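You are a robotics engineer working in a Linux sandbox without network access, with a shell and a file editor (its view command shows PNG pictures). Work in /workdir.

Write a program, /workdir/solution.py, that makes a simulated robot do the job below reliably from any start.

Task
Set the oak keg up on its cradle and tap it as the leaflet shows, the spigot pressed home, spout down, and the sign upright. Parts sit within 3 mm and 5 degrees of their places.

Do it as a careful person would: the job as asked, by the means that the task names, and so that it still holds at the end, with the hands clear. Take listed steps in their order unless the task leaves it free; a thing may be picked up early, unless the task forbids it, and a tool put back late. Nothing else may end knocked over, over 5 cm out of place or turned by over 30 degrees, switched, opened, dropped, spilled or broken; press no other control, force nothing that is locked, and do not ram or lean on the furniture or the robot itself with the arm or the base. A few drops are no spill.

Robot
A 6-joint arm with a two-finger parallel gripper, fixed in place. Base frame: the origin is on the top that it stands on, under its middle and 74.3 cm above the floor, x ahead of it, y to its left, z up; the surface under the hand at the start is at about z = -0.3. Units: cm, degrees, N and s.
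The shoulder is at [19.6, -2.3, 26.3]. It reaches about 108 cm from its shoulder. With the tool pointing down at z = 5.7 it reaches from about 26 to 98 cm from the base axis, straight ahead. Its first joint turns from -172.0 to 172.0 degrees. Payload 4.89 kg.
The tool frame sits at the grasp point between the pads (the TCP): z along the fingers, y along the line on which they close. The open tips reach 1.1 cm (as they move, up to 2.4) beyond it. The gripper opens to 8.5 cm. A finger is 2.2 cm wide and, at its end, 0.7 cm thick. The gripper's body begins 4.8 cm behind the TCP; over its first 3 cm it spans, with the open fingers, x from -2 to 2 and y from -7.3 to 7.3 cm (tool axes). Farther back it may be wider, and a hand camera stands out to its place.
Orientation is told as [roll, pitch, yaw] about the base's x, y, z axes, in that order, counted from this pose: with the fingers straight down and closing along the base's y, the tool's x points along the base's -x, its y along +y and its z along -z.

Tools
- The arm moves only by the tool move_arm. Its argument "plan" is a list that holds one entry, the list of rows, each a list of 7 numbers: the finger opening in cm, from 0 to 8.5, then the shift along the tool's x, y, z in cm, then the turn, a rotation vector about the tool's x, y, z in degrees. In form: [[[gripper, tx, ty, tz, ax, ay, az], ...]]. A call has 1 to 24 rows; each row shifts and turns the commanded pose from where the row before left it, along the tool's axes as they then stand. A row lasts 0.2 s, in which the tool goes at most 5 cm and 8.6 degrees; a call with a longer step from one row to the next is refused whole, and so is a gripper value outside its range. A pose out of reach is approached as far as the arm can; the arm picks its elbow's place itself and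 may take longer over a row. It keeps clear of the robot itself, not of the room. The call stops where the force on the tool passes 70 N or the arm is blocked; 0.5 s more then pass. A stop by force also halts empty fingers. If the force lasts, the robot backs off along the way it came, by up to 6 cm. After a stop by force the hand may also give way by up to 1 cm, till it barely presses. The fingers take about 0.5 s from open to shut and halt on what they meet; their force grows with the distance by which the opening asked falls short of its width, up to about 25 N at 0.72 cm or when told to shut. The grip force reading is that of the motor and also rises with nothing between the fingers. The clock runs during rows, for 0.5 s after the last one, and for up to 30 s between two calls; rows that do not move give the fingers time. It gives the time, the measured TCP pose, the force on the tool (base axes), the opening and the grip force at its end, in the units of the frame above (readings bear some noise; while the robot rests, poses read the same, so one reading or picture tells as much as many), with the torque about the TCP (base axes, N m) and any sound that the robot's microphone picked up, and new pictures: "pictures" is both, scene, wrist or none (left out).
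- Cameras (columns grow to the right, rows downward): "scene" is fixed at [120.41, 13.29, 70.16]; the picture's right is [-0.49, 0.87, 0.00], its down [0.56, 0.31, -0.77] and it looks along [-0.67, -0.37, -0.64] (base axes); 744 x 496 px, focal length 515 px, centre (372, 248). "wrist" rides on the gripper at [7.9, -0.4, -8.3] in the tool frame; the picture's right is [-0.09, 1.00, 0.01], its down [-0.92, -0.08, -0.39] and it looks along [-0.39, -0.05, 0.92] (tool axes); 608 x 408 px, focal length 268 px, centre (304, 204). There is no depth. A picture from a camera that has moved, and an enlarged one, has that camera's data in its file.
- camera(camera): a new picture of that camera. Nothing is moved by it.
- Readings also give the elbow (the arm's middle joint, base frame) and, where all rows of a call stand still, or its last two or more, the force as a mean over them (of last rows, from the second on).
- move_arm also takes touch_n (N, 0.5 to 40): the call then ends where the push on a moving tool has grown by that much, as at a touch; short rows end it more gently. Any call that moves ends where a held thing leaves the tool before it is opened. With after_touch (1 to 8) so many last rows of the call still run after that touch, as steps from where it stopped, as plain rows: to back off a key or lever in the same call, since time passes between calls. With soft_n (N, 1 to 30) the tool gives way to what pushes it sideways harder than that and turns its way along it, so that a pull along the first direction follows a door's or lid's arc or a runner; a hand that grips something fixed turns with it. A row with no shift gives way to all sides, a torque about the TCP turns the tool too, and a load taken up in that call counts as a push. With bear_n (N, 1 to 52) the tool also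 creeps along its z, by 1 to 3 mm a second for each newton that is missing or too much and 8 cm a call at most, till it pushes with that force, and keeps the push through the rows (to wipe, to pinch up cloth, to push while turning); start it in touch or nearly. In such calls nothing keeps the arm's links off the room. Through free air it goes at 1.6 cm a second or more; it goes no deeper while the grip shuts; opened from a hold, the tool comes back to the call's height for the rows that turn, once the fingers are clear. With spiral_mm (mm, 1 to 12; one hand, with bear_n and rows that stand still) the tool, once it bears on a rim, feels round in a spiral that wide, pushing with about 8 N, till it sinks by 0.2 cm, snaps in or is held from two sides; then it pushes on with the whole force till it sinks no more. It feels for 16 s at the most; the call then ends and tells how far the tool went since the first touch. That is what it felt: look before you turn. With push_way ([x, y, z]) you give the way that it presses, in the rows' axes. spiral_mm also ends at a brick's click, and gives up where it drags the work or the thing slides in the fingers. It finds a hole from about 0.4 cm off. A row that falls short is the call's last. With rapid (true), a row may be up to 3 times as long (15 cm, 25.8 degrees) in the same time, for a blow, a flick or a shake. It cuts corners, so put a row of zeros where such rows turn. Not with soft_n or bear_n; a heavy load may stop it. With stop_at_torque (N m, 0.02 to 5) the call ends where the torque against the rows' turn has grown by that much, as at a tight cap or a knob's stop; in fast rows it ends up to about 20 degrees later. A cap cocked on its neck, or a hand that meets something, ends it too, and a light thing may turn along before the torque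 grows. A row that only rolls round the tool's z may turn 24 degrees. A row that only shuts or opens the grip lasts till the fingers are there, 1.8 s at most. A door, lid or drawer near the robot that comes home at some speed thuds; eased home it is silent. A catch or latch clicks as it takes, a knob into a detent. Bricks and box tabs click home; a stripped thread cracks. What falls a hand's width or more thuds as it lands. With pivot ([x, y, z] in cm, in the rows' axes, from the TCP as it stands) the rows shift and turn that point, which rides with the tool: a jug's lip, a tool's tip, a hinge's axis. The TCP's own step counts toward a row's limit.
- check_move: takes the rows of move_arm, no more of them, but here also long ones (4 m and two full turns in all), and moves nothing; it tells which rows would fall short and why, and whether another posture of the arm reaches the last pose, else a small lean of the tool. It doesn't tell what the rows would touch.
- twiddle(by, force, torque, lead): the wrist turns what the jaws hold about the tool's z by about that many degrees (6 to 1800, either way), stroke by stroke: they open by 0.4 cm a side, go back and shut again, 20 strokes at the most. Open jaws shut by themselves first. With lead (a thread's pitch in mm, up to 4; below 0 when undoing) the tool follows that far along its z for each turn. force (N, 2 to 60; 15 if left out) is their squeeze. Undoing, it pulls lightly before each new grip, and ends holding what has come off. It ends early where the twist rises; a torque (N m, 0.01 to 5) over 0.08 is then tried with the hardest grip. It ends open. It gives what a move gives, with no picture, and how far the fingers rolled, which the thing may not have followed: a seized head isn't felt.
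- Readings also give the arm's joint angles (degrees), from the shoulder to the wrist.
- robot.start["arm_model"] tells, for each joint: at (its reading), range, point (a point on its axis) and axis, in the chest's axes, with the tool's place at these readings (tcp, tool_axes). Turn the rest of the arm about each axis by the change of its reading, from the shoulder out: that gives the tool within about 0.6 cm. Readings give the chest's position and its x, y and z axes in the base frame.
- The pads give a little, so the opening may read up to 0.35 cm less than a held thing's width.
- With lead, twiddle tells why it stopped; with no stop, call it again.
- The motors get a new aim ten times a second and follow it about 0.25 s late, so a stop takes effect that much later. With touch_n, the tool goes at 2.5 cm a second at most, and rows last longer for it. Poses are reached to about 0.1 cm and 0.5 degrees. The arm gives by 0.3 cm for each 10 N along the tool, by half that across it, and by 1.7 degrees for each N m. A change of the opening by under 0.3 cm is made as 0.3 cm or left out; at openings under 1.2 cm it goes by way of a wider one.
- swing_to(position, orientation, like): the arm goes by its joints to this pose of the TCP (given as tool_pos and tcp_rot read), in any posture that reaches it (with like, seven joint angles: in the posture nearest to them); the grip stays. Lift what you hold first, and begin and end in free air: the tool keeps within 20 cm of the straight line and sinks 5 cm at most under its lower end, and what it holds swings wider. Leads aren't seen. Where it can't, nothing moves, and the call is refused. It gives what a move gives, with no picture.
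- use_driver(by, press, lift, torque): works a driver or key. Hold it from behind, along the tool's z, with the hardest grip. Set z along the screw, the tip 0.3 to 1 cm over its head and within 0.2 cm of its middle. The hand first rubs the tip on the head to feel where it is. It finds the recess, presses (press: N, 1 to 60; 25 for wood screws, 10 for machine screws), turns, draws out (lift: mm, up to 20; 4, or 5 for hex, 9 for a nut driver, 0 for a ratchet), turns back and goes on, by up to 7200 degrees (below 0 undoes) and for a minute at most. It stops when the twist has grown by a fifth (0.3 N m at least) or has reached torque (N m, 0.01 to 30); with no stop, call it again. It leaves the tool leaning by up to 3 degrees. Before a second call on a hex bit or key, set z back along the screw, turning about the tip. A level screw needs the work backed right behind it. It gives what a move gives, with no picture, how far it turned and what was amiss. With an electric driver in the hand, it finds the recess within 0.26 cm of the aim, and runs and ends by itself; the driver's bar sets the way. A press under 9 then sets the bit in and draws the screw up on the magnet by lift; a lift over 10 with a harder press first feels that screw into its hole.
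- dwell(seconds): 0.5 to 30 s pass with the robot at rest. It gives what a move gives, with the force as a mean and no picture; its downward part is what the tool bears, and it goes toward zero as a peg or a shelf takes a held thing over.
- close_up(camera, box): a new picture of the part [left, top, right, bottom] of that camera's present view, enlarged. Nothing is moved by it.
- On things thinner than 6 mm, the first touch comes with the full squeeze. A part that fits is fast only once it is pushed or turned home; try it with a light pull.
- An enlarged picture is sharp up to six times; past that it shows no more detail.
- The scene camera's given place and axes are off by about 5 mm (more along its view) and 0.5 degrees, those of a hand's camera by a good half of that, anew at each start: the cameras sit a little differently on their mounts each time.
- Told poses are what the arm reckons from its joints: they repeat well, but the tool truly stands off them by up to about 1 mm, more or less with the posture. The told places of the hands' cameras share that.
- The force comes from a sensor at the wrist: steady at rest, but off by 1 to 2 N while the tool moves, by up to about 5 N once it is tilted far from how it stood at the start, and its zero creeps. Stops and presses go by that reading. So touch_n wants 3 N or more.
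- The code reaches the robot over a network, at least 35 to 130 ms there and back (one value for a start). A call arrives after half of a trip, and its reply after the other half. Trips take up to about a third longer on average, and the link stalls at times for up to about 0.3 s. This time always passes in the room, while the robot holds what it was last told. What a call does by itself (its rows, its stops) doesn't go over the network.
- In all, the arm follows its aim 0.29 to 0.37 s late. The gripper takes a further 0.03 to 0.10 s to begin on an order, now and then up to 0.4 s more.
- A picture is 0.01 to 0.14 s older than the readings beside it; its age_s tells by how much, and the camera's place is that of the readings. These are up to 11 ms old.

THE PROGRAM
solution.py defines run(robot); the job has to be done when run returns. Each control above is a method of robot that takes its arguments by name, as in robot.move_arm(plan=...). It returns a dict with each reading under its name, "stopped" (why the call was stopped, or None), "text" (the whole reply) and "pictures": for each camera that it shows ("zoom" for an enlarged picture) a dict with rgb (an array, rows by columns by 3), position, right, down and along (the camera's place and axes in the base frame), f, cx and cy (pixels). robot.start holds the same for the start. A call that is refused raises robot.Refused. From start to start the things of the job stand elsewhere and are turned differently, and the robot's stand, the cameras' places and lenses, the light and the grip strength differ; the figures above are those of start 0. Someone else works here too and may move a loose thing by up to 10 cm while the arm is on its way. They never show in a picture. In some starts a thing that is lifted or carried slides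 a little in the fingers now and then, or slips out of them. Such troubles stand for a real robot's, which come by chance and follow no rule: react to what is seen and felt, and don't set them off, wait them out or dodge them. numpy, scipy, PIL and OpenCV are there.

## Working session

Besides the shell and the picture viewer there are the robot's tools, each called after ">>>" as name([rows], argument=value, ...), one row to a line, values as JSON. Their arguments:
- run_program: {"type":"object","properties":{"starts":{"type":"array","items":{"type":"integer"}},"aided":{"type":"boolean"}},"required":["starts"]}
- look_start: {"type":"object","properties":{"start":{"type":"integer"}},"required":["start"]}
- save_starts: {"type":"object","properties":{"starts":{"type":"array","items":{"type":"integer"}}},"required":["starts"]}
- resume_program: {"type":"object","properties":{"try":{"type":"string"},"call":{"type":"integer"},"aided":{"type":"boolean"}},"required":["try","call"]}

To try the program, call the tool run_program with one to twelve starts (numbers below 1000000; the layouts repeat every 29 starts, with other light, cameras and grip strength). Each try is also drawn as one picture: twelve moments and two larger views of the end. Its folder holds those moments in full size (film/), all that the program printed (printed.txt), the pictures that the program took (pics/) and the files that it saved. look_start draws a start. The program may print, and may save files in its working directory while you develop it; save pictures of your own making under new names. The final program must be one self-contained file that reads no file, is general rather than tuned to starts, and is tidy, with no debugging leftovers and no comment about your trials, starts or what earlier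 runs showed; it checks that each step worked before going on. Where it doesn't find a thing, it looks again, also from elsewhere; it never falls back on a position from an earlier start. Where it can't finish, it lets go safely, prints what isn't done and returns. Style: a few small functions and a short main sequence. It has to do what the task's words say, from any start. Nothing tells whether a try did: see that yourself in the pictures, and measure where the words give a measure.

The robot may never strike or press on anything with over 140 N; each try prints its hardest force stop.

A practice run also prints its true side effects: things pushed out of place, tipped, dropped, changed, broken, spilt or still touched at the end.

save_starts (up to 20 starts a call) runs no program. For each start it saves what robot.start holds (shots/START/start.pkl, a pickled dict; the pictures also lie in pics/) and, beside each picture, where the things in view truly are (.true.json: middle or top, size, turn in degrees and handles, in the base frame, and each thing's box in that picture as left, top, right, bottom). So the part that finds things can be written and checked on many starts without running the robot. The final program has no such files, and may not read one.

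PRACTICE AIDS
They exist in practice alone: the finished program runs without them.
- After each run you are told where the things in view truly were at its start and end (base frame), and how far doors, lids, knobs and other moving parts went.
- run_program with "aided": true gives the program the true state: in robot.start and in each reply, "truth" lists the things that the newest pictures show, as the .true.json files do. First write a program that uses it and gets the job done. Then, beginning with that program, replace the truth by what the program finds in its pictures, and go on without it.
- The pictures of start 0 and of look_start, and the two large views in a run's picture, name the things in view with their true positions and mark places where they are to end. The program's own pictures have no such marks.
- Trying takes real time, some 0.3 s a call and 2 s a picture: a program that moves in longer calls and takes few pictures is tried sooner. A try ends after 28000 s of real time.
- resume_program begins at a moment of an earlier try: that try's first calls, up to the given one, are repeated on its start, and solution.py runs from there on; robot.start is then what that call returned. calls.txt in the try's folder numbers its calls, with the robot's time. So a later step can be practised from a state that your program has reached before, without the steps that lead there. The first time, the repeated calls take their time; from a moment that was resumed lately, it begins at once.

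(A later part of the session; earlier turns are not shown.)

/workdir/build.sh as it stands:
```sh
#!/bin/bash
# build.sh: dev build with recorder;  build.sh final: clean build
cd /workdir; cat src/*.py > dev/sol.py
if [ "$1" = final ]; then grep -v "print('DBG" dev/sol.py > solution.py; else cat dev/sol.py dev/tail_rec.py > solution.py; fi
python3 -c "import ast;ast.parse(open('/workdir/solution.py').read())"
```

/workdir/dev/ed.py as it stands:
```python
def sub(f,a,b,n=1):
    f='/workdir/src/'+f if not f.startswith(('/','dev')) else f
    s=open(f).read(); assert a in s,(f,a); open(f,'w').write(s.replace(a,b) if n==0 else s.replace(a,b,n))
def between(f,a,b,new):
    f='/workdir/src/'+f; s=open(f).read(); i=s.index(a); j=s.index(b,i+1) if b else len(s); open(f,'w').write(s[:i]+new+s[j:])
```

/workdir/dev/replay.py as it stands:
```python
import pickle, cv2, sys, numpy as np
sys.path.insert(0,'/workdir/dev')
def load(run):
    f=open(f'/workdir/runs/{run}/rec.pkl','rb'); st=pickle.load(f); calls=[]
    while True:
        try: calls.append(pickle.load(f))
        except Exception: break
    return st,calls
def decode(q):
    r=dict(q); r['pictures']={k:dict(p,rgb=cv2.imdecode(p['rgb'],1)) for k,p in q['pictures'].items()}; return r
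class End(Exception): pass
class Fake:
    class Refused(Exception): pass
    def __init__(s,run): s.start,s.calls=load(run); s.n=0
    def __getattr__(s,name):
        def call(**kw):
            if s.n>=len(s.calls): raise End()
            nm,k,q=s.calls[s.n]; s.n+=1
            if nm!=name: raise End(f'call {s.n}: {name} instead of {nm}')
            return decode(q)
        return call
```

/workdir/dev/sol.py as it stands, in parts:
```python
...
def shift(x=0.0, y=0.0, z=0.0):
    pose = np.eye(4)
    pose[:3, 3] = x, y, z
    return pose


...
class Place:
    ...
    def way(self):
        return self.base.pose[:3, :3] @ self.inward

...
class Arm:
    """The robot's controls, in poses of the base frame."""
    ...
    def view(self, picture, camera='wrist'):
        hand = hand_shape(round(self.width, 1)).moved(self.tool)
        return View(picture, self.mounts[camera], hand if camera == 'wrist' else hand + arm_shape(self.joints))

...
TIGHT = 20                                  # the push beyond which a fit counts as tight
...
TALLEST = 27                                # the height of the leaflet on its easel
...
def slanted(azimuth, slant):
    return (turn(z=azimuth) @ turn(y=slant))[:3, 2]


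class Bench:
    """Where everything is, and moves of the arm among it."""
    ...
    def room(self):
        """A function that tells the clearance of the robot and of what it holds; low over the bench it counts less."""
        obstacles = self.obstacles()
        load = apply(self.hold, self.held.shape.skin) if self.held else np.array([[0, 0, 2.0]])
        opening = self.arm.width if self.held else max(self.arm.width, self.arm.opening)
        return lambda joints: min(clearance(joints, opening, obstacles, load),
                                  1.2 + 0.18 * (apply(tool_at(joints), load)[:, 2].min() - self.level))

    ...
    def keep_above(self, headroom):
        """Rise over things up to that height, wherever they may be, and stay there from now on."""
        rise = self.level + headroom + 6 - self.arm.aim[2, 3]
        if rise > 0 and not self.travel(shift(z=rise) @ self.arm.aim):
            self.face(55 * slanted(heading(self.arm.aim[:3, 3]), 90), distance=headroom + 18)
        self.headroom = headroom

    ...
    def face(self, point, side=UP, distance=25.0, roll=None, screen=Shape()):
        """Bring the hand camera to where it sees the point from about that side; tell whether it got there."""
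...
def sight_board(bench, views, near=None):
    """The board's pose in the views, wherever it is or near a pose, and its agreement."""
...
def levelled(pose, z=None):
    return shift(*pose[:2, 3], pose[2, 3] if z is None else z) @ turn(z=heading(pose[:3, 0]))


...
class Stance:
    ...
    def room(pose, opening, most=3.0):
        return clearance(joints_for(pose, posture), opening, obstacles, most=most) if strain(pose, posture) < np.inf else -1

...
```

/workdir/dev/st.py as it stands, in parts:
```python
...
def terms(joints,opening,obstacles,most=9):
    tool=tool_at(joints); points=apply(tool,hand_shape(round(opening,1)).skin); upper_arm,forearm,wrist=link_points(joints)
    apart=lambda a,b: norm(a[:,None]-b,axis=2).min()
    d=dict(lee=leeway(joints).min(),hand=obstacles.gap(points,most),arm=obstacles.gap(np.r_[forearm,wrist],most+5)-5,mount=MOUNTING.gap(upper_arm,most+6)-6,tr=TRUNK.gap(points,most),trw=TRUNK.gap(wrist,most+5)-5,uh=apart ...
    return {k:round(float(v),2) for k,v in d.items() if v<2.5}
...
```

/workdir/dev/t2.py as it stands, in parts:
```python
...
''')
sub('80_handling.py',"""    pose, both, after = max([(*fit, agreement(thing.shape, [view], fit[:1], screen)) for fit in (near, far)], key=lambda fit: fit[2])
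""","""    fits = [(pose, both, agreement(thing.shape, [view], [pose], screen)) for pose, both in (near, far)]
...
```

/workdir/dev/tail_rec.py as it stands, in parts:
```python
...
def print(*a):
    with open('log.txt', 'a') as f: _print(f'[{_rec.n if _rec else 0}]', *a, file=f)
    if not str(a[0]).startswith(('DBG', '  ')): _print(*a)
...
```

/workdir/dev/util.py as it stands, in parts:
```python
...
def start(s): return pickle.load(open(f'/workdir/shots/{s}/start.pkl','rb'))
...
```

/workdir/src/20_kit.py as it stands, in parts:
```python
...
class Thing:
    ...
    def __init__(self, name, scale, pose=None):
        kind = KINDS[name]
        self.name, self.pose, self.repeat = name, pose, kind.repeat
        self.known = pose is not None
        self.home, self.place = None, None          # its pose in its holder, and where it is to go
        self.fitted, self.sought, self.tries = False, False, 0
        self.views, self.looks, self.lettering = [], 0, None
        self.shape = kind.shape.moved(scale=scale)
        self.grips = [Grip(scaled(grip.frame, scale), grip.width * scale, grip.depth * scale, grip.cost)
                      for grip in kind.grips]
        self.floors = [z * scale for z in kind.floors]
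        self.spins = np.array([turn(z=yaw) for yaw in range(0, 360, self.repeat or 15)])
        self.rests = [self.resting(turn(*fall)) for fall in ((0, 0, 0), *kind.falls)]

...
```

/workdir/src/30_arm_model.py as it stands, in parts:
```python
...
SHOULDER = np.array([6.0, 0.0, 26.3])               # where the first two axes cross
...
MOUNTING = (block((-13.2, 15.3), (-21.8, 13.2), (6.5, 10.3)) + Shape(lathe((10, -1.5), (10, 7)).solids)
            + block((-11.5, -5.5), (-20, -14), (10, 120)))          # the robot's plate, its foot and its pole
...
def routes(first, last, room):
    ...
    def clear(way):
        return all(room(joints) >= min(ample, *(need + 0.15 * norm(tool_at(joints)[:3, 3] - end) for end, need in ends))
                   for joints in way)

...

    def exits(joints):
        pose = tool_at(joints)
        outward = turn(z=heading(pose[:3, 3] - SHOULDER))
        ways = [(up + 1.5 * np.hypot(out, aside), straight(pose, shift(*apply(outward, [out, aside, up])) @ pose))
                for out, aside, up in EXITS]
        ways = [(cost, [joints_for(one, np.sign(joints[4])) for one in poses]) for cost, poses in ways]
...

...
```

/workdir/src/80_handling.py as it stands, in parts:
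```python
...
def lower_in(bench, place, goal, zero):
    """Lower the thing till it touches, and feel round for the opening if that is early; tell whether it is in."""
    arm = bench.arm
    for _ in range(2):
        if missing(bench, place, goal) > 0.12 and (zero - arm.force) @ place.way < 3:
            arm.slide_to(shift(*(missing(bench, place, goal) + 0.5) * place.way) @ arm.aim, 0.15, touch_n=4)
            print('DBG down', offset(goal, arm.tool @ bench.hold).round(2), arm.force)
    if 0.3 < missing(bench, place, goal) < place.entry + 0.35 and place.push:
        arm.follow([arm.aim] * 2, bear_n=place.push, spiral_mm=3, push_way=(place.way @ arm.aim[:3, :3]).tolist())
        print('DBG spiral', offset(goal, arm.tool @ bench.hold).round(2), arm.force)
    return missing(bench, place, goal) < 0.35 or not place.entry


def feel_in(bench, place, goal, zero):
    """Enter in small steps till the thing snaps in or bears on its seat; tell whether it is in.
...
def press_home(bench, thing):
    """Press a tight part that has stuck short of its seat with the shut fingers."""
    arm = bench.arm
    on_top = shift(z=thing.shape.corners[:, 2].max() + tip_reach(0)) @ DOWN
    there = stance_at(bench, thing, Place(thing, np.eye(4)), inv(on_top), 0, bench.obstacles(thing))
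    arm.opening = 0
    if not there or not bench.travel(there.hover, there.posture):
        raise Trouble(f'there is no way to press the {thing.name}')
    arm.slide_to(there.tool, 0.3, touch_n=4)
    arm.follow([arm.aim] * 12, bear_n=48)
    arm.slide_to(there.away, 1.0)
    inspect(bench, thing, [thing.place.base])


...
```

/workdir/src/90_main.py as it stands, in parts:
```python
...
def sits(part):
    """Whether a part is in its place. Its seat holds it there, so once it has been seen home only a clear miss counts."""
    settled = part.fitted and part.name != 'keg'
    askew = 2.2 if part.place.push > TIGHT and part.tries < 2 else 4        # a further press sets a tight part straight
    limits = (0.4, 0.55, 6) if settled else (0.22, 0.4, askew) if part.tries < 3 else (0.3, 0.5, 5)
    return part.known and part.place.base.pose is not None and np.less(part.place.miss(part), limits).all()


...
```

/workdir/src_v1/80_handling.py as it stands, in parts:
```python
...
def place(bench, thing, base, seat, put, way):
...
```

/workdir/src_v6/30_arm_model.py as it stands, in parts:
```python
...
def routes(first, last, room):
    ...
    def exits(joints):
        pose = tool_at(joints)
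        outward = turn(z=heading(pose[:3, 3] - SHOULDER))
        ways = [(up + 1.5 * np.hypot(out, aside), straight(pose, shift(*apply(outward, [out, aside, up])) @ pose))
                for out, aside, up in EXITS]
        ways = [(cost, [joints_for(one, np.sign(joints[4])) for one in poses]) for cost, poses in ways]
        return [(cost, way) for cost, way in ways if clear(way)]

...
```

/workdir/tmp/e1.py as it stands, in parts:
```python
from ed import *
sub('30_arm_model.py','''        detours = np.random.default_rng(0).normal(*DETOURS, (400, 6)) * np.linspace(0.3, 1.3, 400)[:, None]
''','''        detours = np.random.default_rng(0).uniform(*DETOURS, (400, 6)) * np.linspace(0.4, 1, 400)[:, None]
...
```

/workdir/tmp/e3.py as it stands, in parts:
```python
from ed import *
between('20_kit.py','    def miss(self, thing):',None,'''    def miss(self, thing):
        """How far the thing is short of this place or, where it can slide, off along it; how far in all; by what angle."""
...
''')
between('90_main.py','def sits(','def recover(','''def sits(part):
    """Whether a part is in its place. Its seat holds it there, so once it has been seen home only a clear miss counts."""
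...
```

View /workdir/runs/056_start2047/pics/000_scene.png

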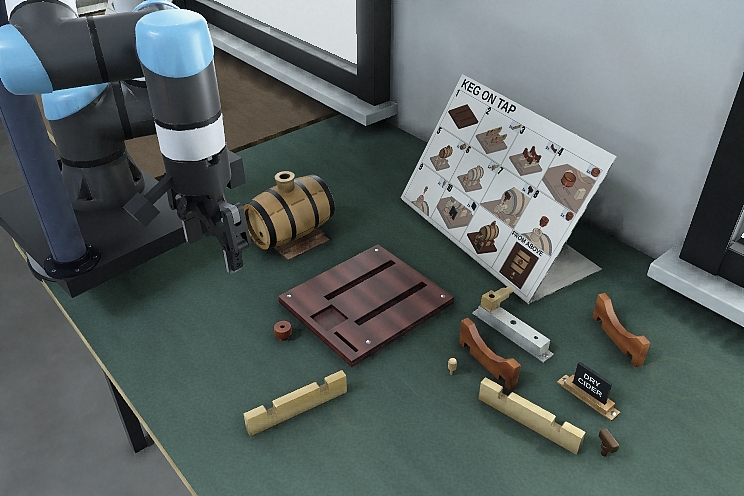

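```bash
cd /workdir && cat > tmp/e.py <<'E'
from ed import *
sub('30_arm_model.py',"""    def exits(joints):
""","""    def frees(way):
        return clear(way[-1:]) and np.diff([room(joints) for joints in [first] + way]).min() > -0.05

    def exits(joints):
""")
sub('30_arm_model.py',"for cost, way in ways if clear(way)]","for cost, way in ways if clear(way) or joints is first and frees(way)]")
E
grep -q "def frees" src/30_arm_model.py || ./P tmp/e.py; ./build.sh; sed -n '/^def routes/,$p' src/30_arm_model.py | head -22; df -h /workdir | tail -1
```

```text
def routes(first, last, room):
    """Ways from the first joint angles to the last, first those on which room(joints) stays most ample."""
    ends = [(tool_at(joints)[:3, 3], max(room(joints), least) - 0.1) for joints, least in ((first, -1), (last, -0.1))]

    def clear(way):
        return all(room(joints) >= min(ample, *(need + 0.15 * norm(tool_at(joints)[:3, 3] - end) for end, need in ends))
                   for joints in way)

    def frees(way):
        return clear(way[-1:]) and np.diff([room(joints) for joints in [first] + way]).min() > -0.05

    def exits(joints):
        pose = tool_at(joints)
        outward = turn(z=heading(pose[:3, 3] - SHOULDER))
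        ways = [(up + 1.5 * np.hypot(out, aside), straight(pose, shift(*apply(outward, [out, aside, up])) @ pose))
                for out, aside, up in EXITS]
        ways = [(cost, [joints_for(one, np.sign(joints[4])) for one in poses]) for cost, poses in ways]
        return [(cost, way) for cost, way in ways if clear(way) or joints is first and frees(way)]

    for ample in 2.5, 1.2, 0.5:
        pairs = sorted(itertools.product(exits(first), exits(last)), key=lambda pair: pair[0][0] + pair[1][0])
        detours = np.random.default_rng(0).uniform(*DETOURS, (400, 6)) * np.linspace(0.4, 1, 400)[:, None]
/dev/vda        252G   21G   61G  26% /
```

>>> save_starts(starts=[2901,2903,2906,2908,2911,2917,2921,2925,2927,2930,2932,2935,2937,2940,2946,2950,2954,2956,2959,2961])

```text
shots/2901: start.pkl, pics/000_scene.true.json, pics/000_wrist.true.json
shots/2903: start.pkl, pics/000_scene.true.json, pics/000_wrist.true.json
shots/2906: start.pkl, pics/000_scene.true.json, pics/000_wrist.true.json
shots/2908: start.pkl, pics/000_scene.true.json, pics/000_wrist.true.json
shots/2911: start.pkl, pics/000_scene.true.json, pics/000_wrist.true.json
shots/2917: start.pkl, pics/000_scene.true.json, pics/000_wrist.true.json
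shots/2921: start.pkl, pics/000_scene.true.json, pics/000_wrist.true.json
shots/2925: start.pkl, pics/000_scene.true.json, pics/000_wrist.true.json
shots/2927: start.pkl, pics/000_scene.true.json, pics/000_wrist.true.json
shots/2930: start.pkl, pics/000_scene.true.json, pics/000_wrist.true.json
shots/2932: start.pkl, pics/000_scene.true.json, pics/000_wrist.true.json
shots/2935: start.pkl, pics/000_scene.true.json, pics/000_wrist.true.json
shots/2937: start.pkl, pics/000_scene.true.json, pics/000_wrist.true.json
shots/2940: start.pkl, pics/000_scene.true.json, pics/000_wrist.true.json
shots/2946: start.pkl, pics/000_scene.true.json, pics/000_wrist.true.json
shots/2950: start.pkl, pics/000_scene.true.json, pics/000_wrist.true.json
shots/2954: start.pkl, pics/000_scene.true.json, pics/000_wrist.true.json
shots/2956: start.pkl, pics/000_scene.true.json, pics/000_wrist.true.json
shots/2959: start.pkl, pics/000_scene.true.json, pics/000_wrist.true.json
shots/2961: start.pkl, pics/000_scene.true.json, pics/000_wrist.true.json
```

>>> save_starts(starts=[2964,2966,2969,2975,2979,2983,2985,2988,2990,2993,2995,2998,3004,3008,3012,3014,3022,3024,3033,3037])

```text
shots/2964: start.pkl, pics/000_scene.true.json, pics/000_wrist.true.json
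shots/2966: start.pkl, pics/000_scene.true.json, pics/000_wrist.true.json
shots/2969: start.pkl, pics/000_scene.true.json, pics/000_wrist.true.json
shots/2975: start.pkl, pics/000_scene.true.json, pics/000_wrist.true.json
shots/2979: start.pkl, pics/000_scene.true.json, pics/000_wrist.true.json
shots/2983: start.pkl, pics/000_scene.true.json, pics/000_wrist.true.json
shots/2985: start.pkl, pics/000_scene.true.json, pics/000_wrist.true.json
shots/2988: start.pkl, pics/000_scene.true.json, pics/000_wrist.true.json
shots/2990: start.pkl, pics/000_scene.true.json, pics/000_wrist.true.json
shots/2993: start.pkl, pics/000_scene.true.json, pics/000_wrist.true.json
shots/2995: start.pkl, pics/000_scene.true.json, pics/000_wrist.true.json
shots/2998: start.pkl, pics/000_scene.true.json, pics/000_wrist.true.json
shots/3004: start.pkl, pics/000_scene.true.json, pics/000_wrist.true.json
shots/3008: start.pkl, pics/000_scene.true.json, pics/000_wrist.true.json
shots/3012: start.pkl, pics/000_scene.true.json, pics/000_wrist.true.json
shots/3014: start.pkl, pics/000_scene.true.json, pics/000_wrist.true.json
shots/3022: start.pkl, pics/000_scene.true.json, pics/000_wrist.true.json
shots/3024: start.pkl, pics/000_scene.true.json, pics/000_wrist.true.json
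shots/3033: start.pkl, pics/000_scene.true.json, pics/000_wrist.true.json
shots/3037: start.pkl, pics/000_scene.true.json, pics/000_wrist.true.json
```

>>> save_starts(starts=[2900,2902,2904,2905,2907,2909,2910,2912,2913,2914,2915,2916,2918,2919,2920,2922,2923,2924,2926,2928])

```text
shots/2900: start.pkl, pics/000_scene.true.json, pics/000_wrist.true.json
shots/2902: start.pkl, pics/000_scene.true.json, pics/000_wrist.true.json
shots/2904: start.pkl, pics/000_scene.true.json, pics/000_wrist.true.json
shots/2905: start.pkl, pics/000_scene.true.json, pics/000_wrist.true.json
shots/2907: start.pkl, pics/000_scene.true.json, pics/000_wrist.true.json
shots/2909: start.pkl, pics/000_scene.true.json, pics/000_wrist.true.json
shots/2910: start.pkl, pics/000_scene.true.json, pics/000_wrist.true.json
shots/2912: start.pkl, pics/000_scene.true.json, pics/000_wrist.true.json
shots/2913: start.pkl, pics/000_scene.true.json, pics/000_wrist.true.json
shots/2914: start.pkl, pics/000_scene.true.json, pics/000_wrist.true.json
shots/2915: start.pkl, pics/000_scene.true.json, pics/000_wrist.true.json
shots/2916: start.pkl, pics/000_scene.true.json, pics/000_wrist.true.json
shots/2918: start.pkl, pics/000_scene.true.json, pics/000_wrist.true.json
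shots/2919: start.pkl, pics/000_scene.true.json, pics/000_wrist.true.json
shots/2920: start.pkl, pics/000_scene.true.json, pics/000_wrist.true.json
shots/2922: start.pkl, pics/000_scene.true.json, pics/000_wrist.true.json
shots/2923: start.pkl, pics/000_scene.true.json, pics/000_wrist.true.json
shots/2924: start.pkl, pics/000_scene.true.json, pics/000_wrist.true.json
shots/2926: start.pkl, pics/000_scene.true.json, pics/000_wrist.true.json
shots/2928: start.pkl, pics/000_scene.true.json, pics/000_wrist.true.json
```

```bash
cd /workdir && cat > dev/start_test.py <<'E'
# kinematic test of the first moves from saved and made-up start poses
from st import *
import os,time
class R: pass
path=[]
def follow(s,poses,**o): s.aim=poses[-1]; path.extend(poses)
Arm.follow=follow; Arm.allows=lambda s,p:True
def go(b,point):
    path.clear(); t=time.process_time(); p0=b.arm.aim[:3,3].copy(); b.keep_above(TALLEST); z=b.arm.aim[2,3]
    low=max([norm((p[:3,3]-p0)[:2]) for p in path if p[2,3]<30],default=0)
    return z,low,b.face(point,distance=43),time.process_time()-t
P=[]; bad=0; boards={}
for n in sorted(int(s) for s in os.listdir('/workdir/shots') if s.isdigit()):
    if n<2000: continue
    r=R(); r.start=pickle.load(open(f'/workdir/shots/{n}/start.pkl','rb')); b=Bench(r); P.append(r.start['tool_pos'])
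    tm=terms(b.arm.joints,8.5,MOUNTING)
    pose,agreed=sight_board(b,[b.arm.view(r.start['pictures']['scene'],'scene')])
    boards.setdefault(n%29,[]).append((*pose[:2,3].round().astype(int).tolist(),round(float(agreed),2)))
    z,low,ok,t=go(b,levelled(pose,1)[:3,3])
    if tm or not ok or z<32.9 or low>1 or agreed<0.5: print(n,r.start['tool_pos'],tm,round(agreed,2),round(z),round(low),ok,round(t,1))
print(len(P),np.min(P,0),np.max(P,0),'least reach',norm(np.array(P)[:,:2]-[6,0],axis=1).min())
print({k:v for k,v in boards.items() if np.ptp(np.array(v)[:,:2],axis=0).max()>5})
for reach in 32,40,50,60:
  for az in -85,-90,-95,-100,-105:
    r.start['tool_pos']=[*(reach*slanted(az,90)+SHOULDER)[:2],24]; b=Bench(r); tm=terms(b.arm.joints,8.5,MOUNTING)
    if tm and min(tm.values())>-4:
        z,low,ok,t=go(b,np.array([28,-52,1.])); print(reach,az,tm,round(z),round(low),ok,round(t,1))
E
T=570 ./P dev/start_test.py
```

```text
2047 [-0.73, -50.62, 26.43] {'arm': -1.93} 0.97 35 10 True 0.6
2911 [2.56, -53.1, 26.43] {'arm': -0.48} 0.96 33 3 True 0.3
2917 [1.53, -56.7, 26.37] {'arm': -0.05} 0.94 33 3 True 0.3
2921 [-15.65, -75.98, 33.41] {'arm': 1.13} 0.94 33 0 True 0.3
2925 [-1.16, -47.93, 25.99] {'arm': -2.84} 0.93 34 10 True 0.6
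2926 [59.69, -12.28, 30.56] {} 0.44 33 0 True 0.4
2950 [-17.45, -75.61, 25.05] {'arm': 1.67} 0.93 33 5 True 0.4
3033 [-25.06, -73.4, 42.53] {'arm': 1.54} 0.27 43 0 True 0.2
3037 [-20.86, -74.75, 20.89] {'arm': 1.95} 0.94 33 10 True 0.4
61 [-25.06 -75.98  20.89] [60.68 52.62 42.53] least reach 37.536319745014964
{17: [(31, -50, 0.97), (31, -49, 0.94), (31, -49, 0.95), (30, -51, 0.96), (30, -49, 0.96), (70, -92, 0.27)]}
32 -85 {'arm': -2.76} 39 18 True 0.6
40 -85 {'arm': 0.98} 33 5 True 0.3
40 -90 {'arm': -1.09} 33 5 True 0.3
40 -95 {'arm': -2.35} 39 17 True 0.6
40 -100 {'arm': -3.53} 39 20 True 0.6
50 -85 {'arm': 2.43} 33 0 True 0.3
50 -90 {'arm': 0.21} 33 5 True 0.3
50 -95 {'arm': -0.89} 39 11 True 0.6
50 -100 {'arm': -2.75} 39 14 True 0.6
60 -90 {'arm': 1.28} 33 5 True 0.3
60 -95 {'arm': 0.02} 33 10 True 0.3
60 -100 {'arm': -1.91} 39 14 True 0.6
60 -105 {'arm': -3.77} 24 0 False 3.9
```

>>> run_program(starts=[2047,2925,3033,3037,2038], aided=true)

```text
start 2047: the program ran to its end; ended at 1002 s after 656 calls; force stops 0; side effects: none; picture: runs/061_start2047/film.png
truly, at the start (base frame, cm): cradle rail middle [24.5, -86.8, 1.7], turned -84.0 degrees; cradle saddle middle [29.6, -75.6, 2.4], turned -102.0 degrees; cradle rail middle [2.4, -61.1, 1.7], turned -15.0 degrees; cradle saddle middle [49.1, -87.8, 2.4], turned 62.0 degrees; small oak keg middle [30.0, -26.5, 7.4], turned -95.0 degrees; spigot handle middle [27.4, -97.5, 1.7], turned -116.0 degrees; wooden bung middle [10.8, -47.5, 1.0], turned 111.0 degrees; vent peg middle [24.0, -72.9, 1.4], turned 134.0 degrees; chalk sign middle [34.8, -90.7, 2.8], turned -95.0 degrees; wooden spigot middle [40.7, -69.4, 2.8], turned -95.0 degrees
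truly, at the end (base frame, cm): cradle rail middle [29.2, -47.3, 2.4], turned -5.0 degrees; cradle saddle middle [33.1, -51.9, 4.2], turned -95.0 degrees; cradle rail middle [28.5, -55.8, 2.4], turned -5.0 degrees; cradle saddle middle [24.6, -51.2, 4.2], turned -95.0 degrees; small oak keg middle [28.8, -51.6, 11.1], turned -95.0 degrees; spigot handle middle [18.3, -50.7, 9.0], turned -95.0 degrees; wooden bung middle [28.9, -51.6, 18.2], turned -156.0 degrees; vent peg middle [28.9, -51.7, 19.5], turned 99.0 degrees; copper drip dish middle [18.2, -50.7, 1.7], turned -78.0 degrees; chalk sign middle [16.4, -56.8, 3.1], turned 85.0 degrees; wooden spigot middle [20.4, -50.9, 6.8], turned -95.0 degrees
The keg is set up and tapped.
real 997 s, robot 858 s, cpu 118

start 2925: the program ran to its end; ended at 927 s after 642 calls; force stops 0; side effects: none; picture: runs/061_start2925/film.png
truly, at the start (base frame, cm): cradle rail middle [26.7, -95.4, 1.5], turned -102.0 degrees; cradle saddle middle [21.6, -100.0, 2.2], turned -99.0 degrees; cradle rail middle [27.3, -76.9, 1.5], turned 6.0 degrees; cradle saddle middle [15.9, -69.3, 2.2], turned -154.0 degrees; small oak keg middle [31.7, -28.1, 7.2], turned -92.0 degrees; spigot handle middle [48.2, -76.8, 1.6], turned -68.0 degrees; vent peg middle [27.5, -81.6, 1.3], turned -82.0 degrees; copper drip dish middle [44.5, -11.9, 0.8], turned 125.0 degrees; chalk sign middle [39.3, -92.0, 2.6], turned -92.0 degrees; wooden spigot middle [44.3, -70.5, 2.6], turned -92.0 degrees
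truly, at the end (base frame, cm): cradle rail middle [31.5, -57.3, 2.3], turned -2.0 degrees; cradle saddle middle [36.0, -53.3, 4.1], turned -92.0 degrees; cradle rail middle [31.9, -48.9, 2.3], turned -2.0 degrees; cradle saddle middle [27.5, -53.0, 4.1], turned 88.0 degrees; small oak keg middle [31.8, -53.1, 10.9], turned -92.0 degrees; spigot handle middle [21.2, -52.7, 8.8], turned 87.0 degrees; wooden bung middle [31.8, -53.2, 18.2], turned 26.0 degrees; vent peg middle [31.8, -53.1, 19.5], turned -93.0 degrees; copper drip dish middle [21.2, -52.9, 1.5], turned 12.0 degrees; chalk sign middle [19.5, -59.1, 3.0], turned 88.0 degrees; wooden spigot middle [23.4, -52.8, 6.6], turned -92.0 degrees
The keg is set up and tapped.
real 941 s, robot 826 s, cpu 94

start 3033: the program ran to its end; ended at 1132 s after 726 calls; force stops 0; side effects: none; picture: runs/061_start3033/film.png
truly, at the start (base frame, cm): cradle rail middle [24.5, -86.8, 1.7], turned -84.0 degrees; cradle saddle middle [29.6, -75.6, 2.4], turned -102.0 degrees; cradle rail middle [2.5, -61.1, 1.7], turned -15.0 degrees; cradle saddle middle [49.1, -87.8, 2.4], turned 62.0 degrees; small oak keg middle [30.0, -26.5, 7.4], turned -95.0 degrees; spigot handle middle [27.4, -97.5, 1.7], turned -116.0 degrees; wooden bung middle [10.8, -47.5, 1.0], turned 111.0 degrees; vent peg middle [24.0, -72.9, 1.4], turned 134.0 degrees; copper drip dish middle [42.3, -17.7, 0.9], turned -64.0 degrees; chalk sign middle [34.8, -90.7, 2.8], turned -95.0 degrees; wooden spigot middle [40.7, -69.4, 2.8], turned -95.0 degrees
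truly, at the end (base frame, cm): cradle rail middle [29.3, -47.3, 2.4], turned -5.0 degrees; cradle saddle middle [33.2, -51.9, 4.2], turned -95.0 degrees; cradle rail middle [28.6, -55.8, 2.4], turned -5.0 degrees; cradle saddle middle [24.7, -51.2, 4.2], turned -95.0 degrees; small oak keg middle [29.0, -51.6, 11.1], turned -95.0 degrees; spigot handle middle [18.4, -50.6, 9.0], turned -95.0 degrees; wooden bung middle [28.9, -51.6, 18.2], turned 55.0 degrees; vent peg middle [28.9, -51.7, 19.5], turned -85.0 degrees; copper drip dish middle [18.5, -50.6, 1.7], turned 26.0 degrees; chalk sign middle [16.4, -56.9, 3.1], turned 85.0 degrees; wooden spigot middle [20.6, -50.8, 6.8], turned -95.0 degrees
the fingers did not get the bung
The keg is set up and tapped.
real 1096 s, robot 943 s, cpu 131

start 3037: the program ran to its end; ended at 1023 s after 690 calls; force stops 0; side effects: none; picture: runs/061_start3037/film.png
truly, at the start (base frame, cm): cradle rail middle [0.2, -61.6, 1.1], turned -4.0 degrees; cradle saddle middle [52.8, -73.4, 1.8], turned -117.0 degrees; cradle rail middle [19.7, -74.9, 1.1], turned 15.0 degrees; cradle saddle middle [16.9, -94.3, 1.8], turned 109.0 degrees; small oak keg middle [27.5, -26.8, 7.0], turned -91.0 degrees; spigot handle middle [30.4, -63.6, 1.2], turned -108.0 degrees; vent peg middle [40.8, -60.1, 0.8], turned -48.0 degrees; copper drip dish middle [9.2, -46.5, 0.3], turned -2.0 degrees; chalk sign middle [36.4, -90.4, 2.2], turned -91.0 degrees; wooden spigot middle [41.0, -68.7, 2.2], turned -91.0 degrees
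truly, at the end (base frame, cm): cradle rail middle [28.0, -56.2, 1.9], turned -1.0 degrees; cradle saddle middle [23.6, -51.7, 3.8], turned 89.0 degrees; cradle rail middle [28.2, -47.4, 1.9], turned -1.0 degrees; cradle saddle middle [32.5, -51.9, 3.8], turned -91.0 degrees; small oak keg middle [28.1, -51.8, 10.9], turned -91.0 degrees; spigot handle middle [17.1, -51.5, 8.8], turned -92.0 degrees; wooden bung middle [28.1, -51.8, 18.3], turned -71.0 degrees; vent peg middle [28.2, -51.8, 19.7], turned -166.0 degrees; copper drip dish middle [17.2, -51.5, 1.1], turned -151.0 degrees; chalk sign middle [15.4, -58.1, 2.6], turned 89.0 degrees; wooden spigot middle [19.3, -51.6, 6.5], turned -91.0 degrees; keg leaflet middle [55.0, -42.6, 12.4], turned -86.0 degrees
The keg is set up and tapped.
real 973 s, robot 849 s, cpu 100

start 2038: the program ran to its end; ended at 1064 s after 688 calls; force stops 0; side effects: none; picture: runs/061_start2038/film.png
truly, at the start (base frame, cm): cradle rail middle [65.5, -40.8, 1.8], turned -115.0 degrees; cradle saddle middle [39.8, -29.4, 2.5], turned -71.0 degrees; cradle rail middle [19.5, -32.5, 1.8], turned 18.0 degrees; cradle saddle middle [29.4, -48.5, 2.5], turned 135.0 degrees; small oak keg middle [31.4, 16.8, 7.7], turned -84.0 degrees; spigot handle middle [53.9, -33.2, 1.8], turned -35.0 degrees; wooden bung middle [9.9, 38.2, 1.1], turned 177.0 degrees; vent peg middle [46.8, -51.8, 1.5], turned -96.0 degrees; copper drip dish middle [45.1, 7.0, 1.0], turned 93.0 degrees; chalk sign middle [48.1, -45.3, 2.9], turned -84.0 degrees; wooden spigot middle [50.1, -23.1, 2.9], turned -84.0 degrees; keg leaflet middle [63.3, -4.5, 12.7], turned -78.0 degrees
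truly, at the end (base frame, cm): cradle rail middle [34.7, -3.5, 2.6], turned -174.0 degrees; cradle saddle middle [39.7, -7.5, 4.5], turned -84.0 degrees; cradle rail middle [35.7, -12.4, 2.6], turned 6.0 degrees; cradle saddle middle [30.8, -8.4, 4.5], turned 96.0 degrees; small oak keg middle [35.2, -8.0, 11.7], turned -84.0 degrees; spigot handle middle [24.2, -9.1, 9.5], turned -84.0 degrees; wooden bung middle [35.3, -8.0, 19.1], turned 13.0 degrees; vent peg middle [35.3, -8.0, 20.5], turned -75.0 degrees; copper drip dish middle [24.1, -9.0, 1.8], turned -162.0 degrees; chalk sign middle [23.3, -16.0, 3.3], turned -84.0 degrees; wooden spigot middle [26.3, -8.9, 7.2], turned -84.0 degrees; keg leaflet middle [63.3, -4.5, 12.7], turned -78.0 degrees
The keg is set up and tapped.
real 1071 s, robot 920 s, cpu 128
```

```bash
cd /workdir && ./L 061_start2925 | sed -n '/==== bung/,/==== peg/p' | cut -c1-90 | tail -22; ./L 061_start2925 | grep "final bung"; echo; ./L 061_start3033 | grep -B5 -A3 "did not get"; python3 - <<'E'
L=[l.split() for l in open('/workdir/runs/056_start2038/calls.txt')]
t=[float(l[1]) for l in L]; out=[];run=[]
for i in range(1,len(L)):
    if L[i][3]=='move_arm': run.append((i+1,round(t[i]-t[i-1],1)))
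    else:
        if len(run)>5: print(run[0][0],' '.join(str(d) for _,d in run))
        run=[]
E
```

```text
[502] base [0.02 0.01 0.01 0.02 0.01 0.02] 0.56
[503] over [-0.03 -0.04 1.27 0. 0.26 -0.] [-1.3 0.2 1.1]
[504] step [-0.03 -0.01 1.06] [0.5 0.2 0.2] 
[505] step [-0.03 -0.04 0.86] [0.4 -0. -0.1] 
[506] step [-0.02 -0.02 0.69] [0.1 0.3 1.6] 
[507] step [-0.02 -0.02 0.68] [-0.6 0.2 5.1] 
[508] step [0.02 -0.02 0.55] [-0.2 -0. 6.1] 
[509] step [0.01 -0.02 0.55] [-0.5 -1.6 9.8] 
[510] step [0.03 -0.03 0.35] [-0.1 1. 11.7] 
[511] step [0.04 -0.03 0.31] [-0.8 -0.2 14.2] 
[512] step [0.03 -0. 0.07] [0.4 -0.1 13.9] 
[513] step [0.04 -0.01 -0.17] [-0.7 0.3 14.6] 
[514] step [0.05 -0. -0.2] [-0.2 0.1 19.1] 
[515] step [0.05 -0. -0.2] [-1.1 0. 22.] 
[516] step [0.06 -0. -0.21] [-2.7 -0. 26.8] 
[517] step [0.07 -0. -0.22] [-4.4 0.1 31.7] 
[525] register [0.04 -0.03 0.01 0. 0. -0.03] 0.71
[530] register [-0.01 -0.04 -0. 0. 0. 0.03] 0.47
[530] also keg [-0.01 0.02 -0.04 0.07 -0.27 -0.01] 0.85
[530] seen bung [0.01 0.01 0.32 0.3 -1.08 0.15] 0.91
[530] inspected bung [0.13 -0.01 0.16 0.24 -1.24 0.]
[530] ==== peg [-18.84 34.09 1.15]
[642] final bung [0.13 0.16 1.19] True

[525] seen handle [-0.04 -0.03 0.06 -0.21 0.37 -0.02] 0.91
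[525] inspected handle [-0.11 -0.04 0.13 0.8 0.15 0.03]
[525] ==== bung [-17.18 25.39 0.08]
[530] before bung [0.01 -0.01 -0.02 -0.09 0.01 -0.] 0.9 lean 0 cost 15 3
[532] grip 0.0 2.82 [-0.18 -0.06 -0.25] None
[534] the fingers did not get the bung
[543] seen bung [-0.08 0.2 -0.06 -0.17 -0.02 0.] 0.01
[566] found bung [8] 0.93 [9.42 -42.49 0.99] 0.3
[566] ==== bung [-17.14 27.6 0.21]
223 1.0 0.9 1.6 1.2 5.2 1.6 1.5
286 1.0 1.5 1.2 15.1 1.1 1.5
389 1.0 2.1 2.1 2.1 2.5 2.5 2.1 2.6 2.1 2.1 2.1 2.1 2.2 2.1 2.1 2.2 2.1 1.1 1.5
427 2.7 1.2 1.9 2.1 2.1 1.7
443 0.9 2.1 2.1 2.1 2.1 2.2 2.1 2.1 2.1 2.1 2.1 1.1 1.5
488 1.0 0.9 2.1 2.1 2.1 2.1 2.1 2.1 2.2 2.1 2.1 2.1 2.1 2.1 2.1 1.1 1.2 1.5
521 2.8 1.1 1.9 2.1 2.1 1.7
537 1.0 0.9 2.1 2.1 2.1 2.1 2.1 2.2 2.1 2.1 2.1 2.1 2.1 2.1 2.2 2.1 2.1 1.1 1.1 1.5
587 1.0 1.5 1.0 5.5 1.1 1.5
```

```bash
cd /workdir && for n in bung peg; do echo $n $(grep -h "inspected $n" runs/0{49,50,51,52,61}*/log.txt | sed 's/.*\[\(.*\)\]/\1/' | awk '{print $3}' | sort -n); done; printf 'def run(robot):\n    print(robot.start["text"][:600])\n' > solution.py
```

```text
bung -0.16 -0.13 -0.08 -0.07 -0.07 -0.06 -0.05 -0.03 -0.02 -0.02 -0.01 -0. 0.01 0.01 0.01 0.01 0.02 0.02 0.02 0.03 0.06 0.07 0.08 0.09 0.16 0.16 0.18 0.2 0.23 0.33
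peg -0.02 0. 0.01 0.01 0.02 0.03 0.03 0.03 0.04 0.04 0.05 0.05 0.05 0.05 0.06 0.06 0.06 0.06 0.07 0.07 0.07 0.07 0.08 0.08 0.09 0.09 0.09 0.09 0.1
```

>>> resume_program(try="056_start2038", call=289)

```text
start 2038: the program ran to its end; ended at 465 s after 0 calls; force stops 1, the hardest at 78 N; side effects: kg saddle1 is still touched; picture: runs/062_start2038/film.png
truly, at the start (base frame, cm): cradle rail middle [65.5, -40.8, 1.8], turned -115.0 degrees; cradle saddle middle [39.8, -29.4, 2.5], turned -71.0 degrees; cradle rail middle [19.5, -32.5, 1.8], turned 18.0 degrees; cradle saddle middle [29.4, -48.5, 2.5], turned 135.0 degrees; small oak keg middle [31.4, 16.8, 7.7], turned -84.0 degrees; spigot handle middle [53.9, -33.2, 1.8], turned -35.0 degrees; wooden bung middle [9.9, 38.2, 1.1], turned 177.0 degrees; vent peg middle [46.8, -51.8, 1.5], turned -96.0 degrees; copper drip dish middle [45.1, 7.0, 1.0], turned 93.0 degrees; chalk sign middle [48.1, -45.3, 2.9], turned -84.0 degrees; wooden spigot middle [50.1, -23.1, 2.9], turned -84.0 degrees; keg leaflet middle [63.3, -4.5, 12.7], turned -78.0 degrees
truly, at the end (base frame, cm): cradle rail middle [34.6, -3.5, 2.6], turned -174.0 degrees; cradle saddle middle [39.5, -7.5, 4.5], turned -84.0 degrees; cradle rail middle [35.5, -12.3, 2.6], turned 6.0 degrees; cradle saddle middle [30.6, -8.3, 4.5], turned 96.0 degrees; small oak keg middle [31.4, 16.8, 7.7], turned -84.0 degrees; spigot handle middle [53.9, -33.2, 1.8], turned -35.0 degrees; vent peg middle [46.8, -51.8, 1.5], turned -96.0 degrees; copper drip dish middle [45.1, 7.0, 1.0], turned 93.0 degrees; chalk sign middle [48.1, -45.3, 2.9], turned -84.0 degrees; wooden spigot middle [50.1, -23.1, 2.9], turned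 -84.0 degrees; keg leaflet middle [63.3, -4.5, 12.7], turned -78.0 degrees
time_s: 465.4
tool_pos: [30.67, -8.54, 4.0]
tcp_rot: [0.0, 10.7, -83.7]
wrist_force: [0.6, -2.2, 0.9]
mean force: [0.93, -0.09, 6.29]
torque: [0.04, 0.07, 0.01]
width: 1.36
finger_force: 44.6
joint angles: [-55.6, 11.1, 0.0, 158.7, 160.3, 85.0, 27.6]
elbow: [11.2, -6.4, 67.99]
out of reach, approached as far as the arm can: row 2 (row 2: the arm would meet the robot's body; short by 0.0 cm and 0.0 degrees)
joints allow a turn about the tool's z of: [140.0, -200.0]
the tool went since the first touch: [-0.13, 0.06, -1.01]
chest position: [-0.0, -0.01, 26.31]
chest axes: [[1.0, 0.0, 0.0001], [0.
```

```bash
cd /workdir && printf 'def run(robot):\n    s=robot.start; print(s["stopped"], s["tool_pos"], s["wrist_force"], s["joint angles"], [l for l in s["text"].split("\\n") if "reach" in l])\n' > solution.py; python3 - <<'E'
L=[l.split() for l in open('/workdir/runs/056_start2038/calls.txt')]
t=[float(l[1]) for l in L]
print(' '.join(f'{i+1}:{t[i]-t[i-1]:.1f}' if L[i][3]=='move_arm' else L[i][3][1] for i in range(160,292)))
E
```

```text
161:4.7 l h 164:4.9 l h 167:4.7 l h 170:4.7 l l h 174:5.9 175:1.7 h a a 179:2.8 180:1.1 181:1.7 a l h 185:5.5 186:1.5 h 188:1.9 a l 191:1.5 a 193:0.9 194:2.8 195:1.1 196:1.5 h 198:3.3 l l h 202:4.9 l l h 206:4.7 h a a 210:2.8 211:1.1 212:1.7 a l h 216:3.9 h 218:1.9 a l 221:1.5 a 223:1.0 224:0.9 225:1.6 226:1.2 227:5.2 228:1.6 229:1.5 h 231:2.9 l l h 235:4.3 l l h 239:3.9 h a l 243:2.9 244:1.3 245:1.7 a l h 249:3.7 h 251:1.9 a l 254:1.5 a 256:0.9 257:3.5 258:1.1 259:1.5 h 261:5.5 l l h 265:4.9 l l h 269:5.3 h a a 273:2.7 274:1.1 275:1.8 a l h 279:4.7 h 281:1.9 a l 284:1.8 a 286:1.0 287:1.5 288:1.2 289:15.1 290:1.1 291:1.5 h
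```

>>> resume_program(try="056_start2038", call=288)

```text
start 2038: the program ran to its end; ended at 450 s after 0 calls; force stops 0; side effects: kg saddle1 is still touched; picture: runs/063_start2038/film.png
truly, at the start (base frame, cm): cradle rail middle [65.5, -40.8, 1.8], turned -115.0 degrees; cradle saddle middle [39.8, -29.4, 2.5], turned -71.0 degrees; cradle rail middle [19.5, -32.5, 1.8], turned 18.0 degrees; cradle saddle middle [29.4, -48.5, 2.5], turned 135.0 degrees; small oak keg middle [31.4, 16.8, 7.7], turned -84.0 degrees; spigot handle middle [53.9, -33.2, 1.8], turned -35.0 degrees; wooden bung middle [9.9, 38.2, 1.1], turned 177.0 degrees; vent peg middle [46.8, -51.8, 1.5], turned -96.0 degrees; copper drip dish middle [45.1, 7.0, 1.0], turned 93.0 degrees; chalk sign middle [48.1, -45.3, 2.9], turned -84.0 degrees; wooden spigot middle [50.1, -23.1, 2.9], turned -84.0 degrees; keg leaflet middle [63.3, -4.5, 12.7], turned -78.0 degrees
truly, at the end (base frame, cm): cradle rail middle [34.7, -3.5, 2.6], turned -174.0 degrees; cradle saddle middle [39.5, -7.4, 4.5], turned -84.0 degrees; cradle rail middle [35.6, -12.4, 2.6], turned 6.0 degrees; cradle saddle middle [30.8, -8.4, 5.8], turned 96.0 degrees; small oak keg middle [31.4, 16.8, 7.7], turned -84.0 degrees; spigot handle middle [53.9, -33.2, 1.8], turned -35.0 degrees; wooden bung middle [9.9, 38.2, 1.1], turned 177.0 degrees; vent peg middle [46.8, -51.8, 1.5], turned -96.0 degrees; copper drip dish middle [45.1, 7.0, 1.0], turned 93.0 degrees; chalk sign middle [48.1, -45.3, 2.9], turned -84.0 degrees; wooden spigot middle [50.1, -23.1, 2.9], turned -84.0 degrees; keg leaflet middle [63.3, -4.5, 12.7], turned -78.0 degrees
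stopped in row 3: the force on the tool changed by as much as was asked; the commanded pose now lies on the row's line, as far along as the tool got [30.78, -8.58, 6.26] [0.4, 0.1, -0.5] [-55.2, 3.2, 0.0, 158.0, 152.5, 85.2, 28.6] []
```

```bash
cd /workdir && cat > tmp/e.py <<'E'
from ed import *
sub('80_handling.py',"""and place.push:
        arm.follow([arm.aim] * 2, bear_n""","""and place.push:
        if leeway(arm.joints).min() < 2.5:      # the robot's own search needs play in the joints
            return feel_in(bench, place, goal, zero)
        arm.follow([arm.aim] * 2, bear_n""")
sub('80_handling.py',"""    arm.opening = 0
    if not there""","""    arm.opening, thing.pressed = 0, True
    if not there""")
sub('20_kit.py',"self.fitted, self.sought, self.tries = False, False, 0","self.fitted, self.pressed, self.sought, self.tries = False, False, False, 0")
between('90_main.py',"    settled = part.fitted","    return part.known and part.place.base","""    if part.fitted and part.name != 'keg':
        limits = 0.4, 0.55, 6
    elif part.place.push > TIGHT and not part.pressed:      # a further press sets a tight part home and straight
        limits = 0.13, 0.4, 2.2
    else:
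        limits = (0.22, 0.4, 4) if part.tries < 3 else (0.3, 0.5, 5)
""")
E
./P tmp/e.py && cat > dev/p_feel.py <<'E'
# force the stepwise search for board parts (with a wrong aim) and the press for tight parts
_lower_in, _leeway, _sits = lower_in, leeway, sits
_rng = np.random.default_rng(1)
def lower_in(bench, place, goal, zero):
    global leeway
    if place.push:
        off = shift(*0.13 * slanted(_rng.uniform(0, 360), 90)); bench.arm.follow([off @ bench.arm.aim]); goal = off @ goal
    leeway = lambda j: np.zeros(6)
    try: return _lower_in(bench, place, goal, zero)
    finally: leeway = _leeway
def sits(part):
    return _sits(part) and (part.place.push <= TIGHT or part.pressed)
E
echo '{"most":1700,"patch":"/workdir/dev/p_feel.py"}' > dev/cfg.json; ./build.sh && sed -n '/^def sits/,/^def recover/p' src/90_main.py
```

```text
def sits(part):
    """Whether a part is in its place. Its seat holds it there, so once it has been seen home only a clear miss counts."""
    if part.fitted and part.name != 'keg':
        limits = 0.4, 0.55, 6
    elif part.place.push > TIGHT and not part.pressed:      # a further press sets a tight part home and straight
        limits = 0.13, 0.4, 2.2
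    else:
        limits = (0.22, 0.4, 4) if part.tries < 3 else (0.3, 0.5, 5)
    return part.known and part.place.base.pose is not None and np.less(part.place.miss(part), limits).all()


def recover(bench):
```

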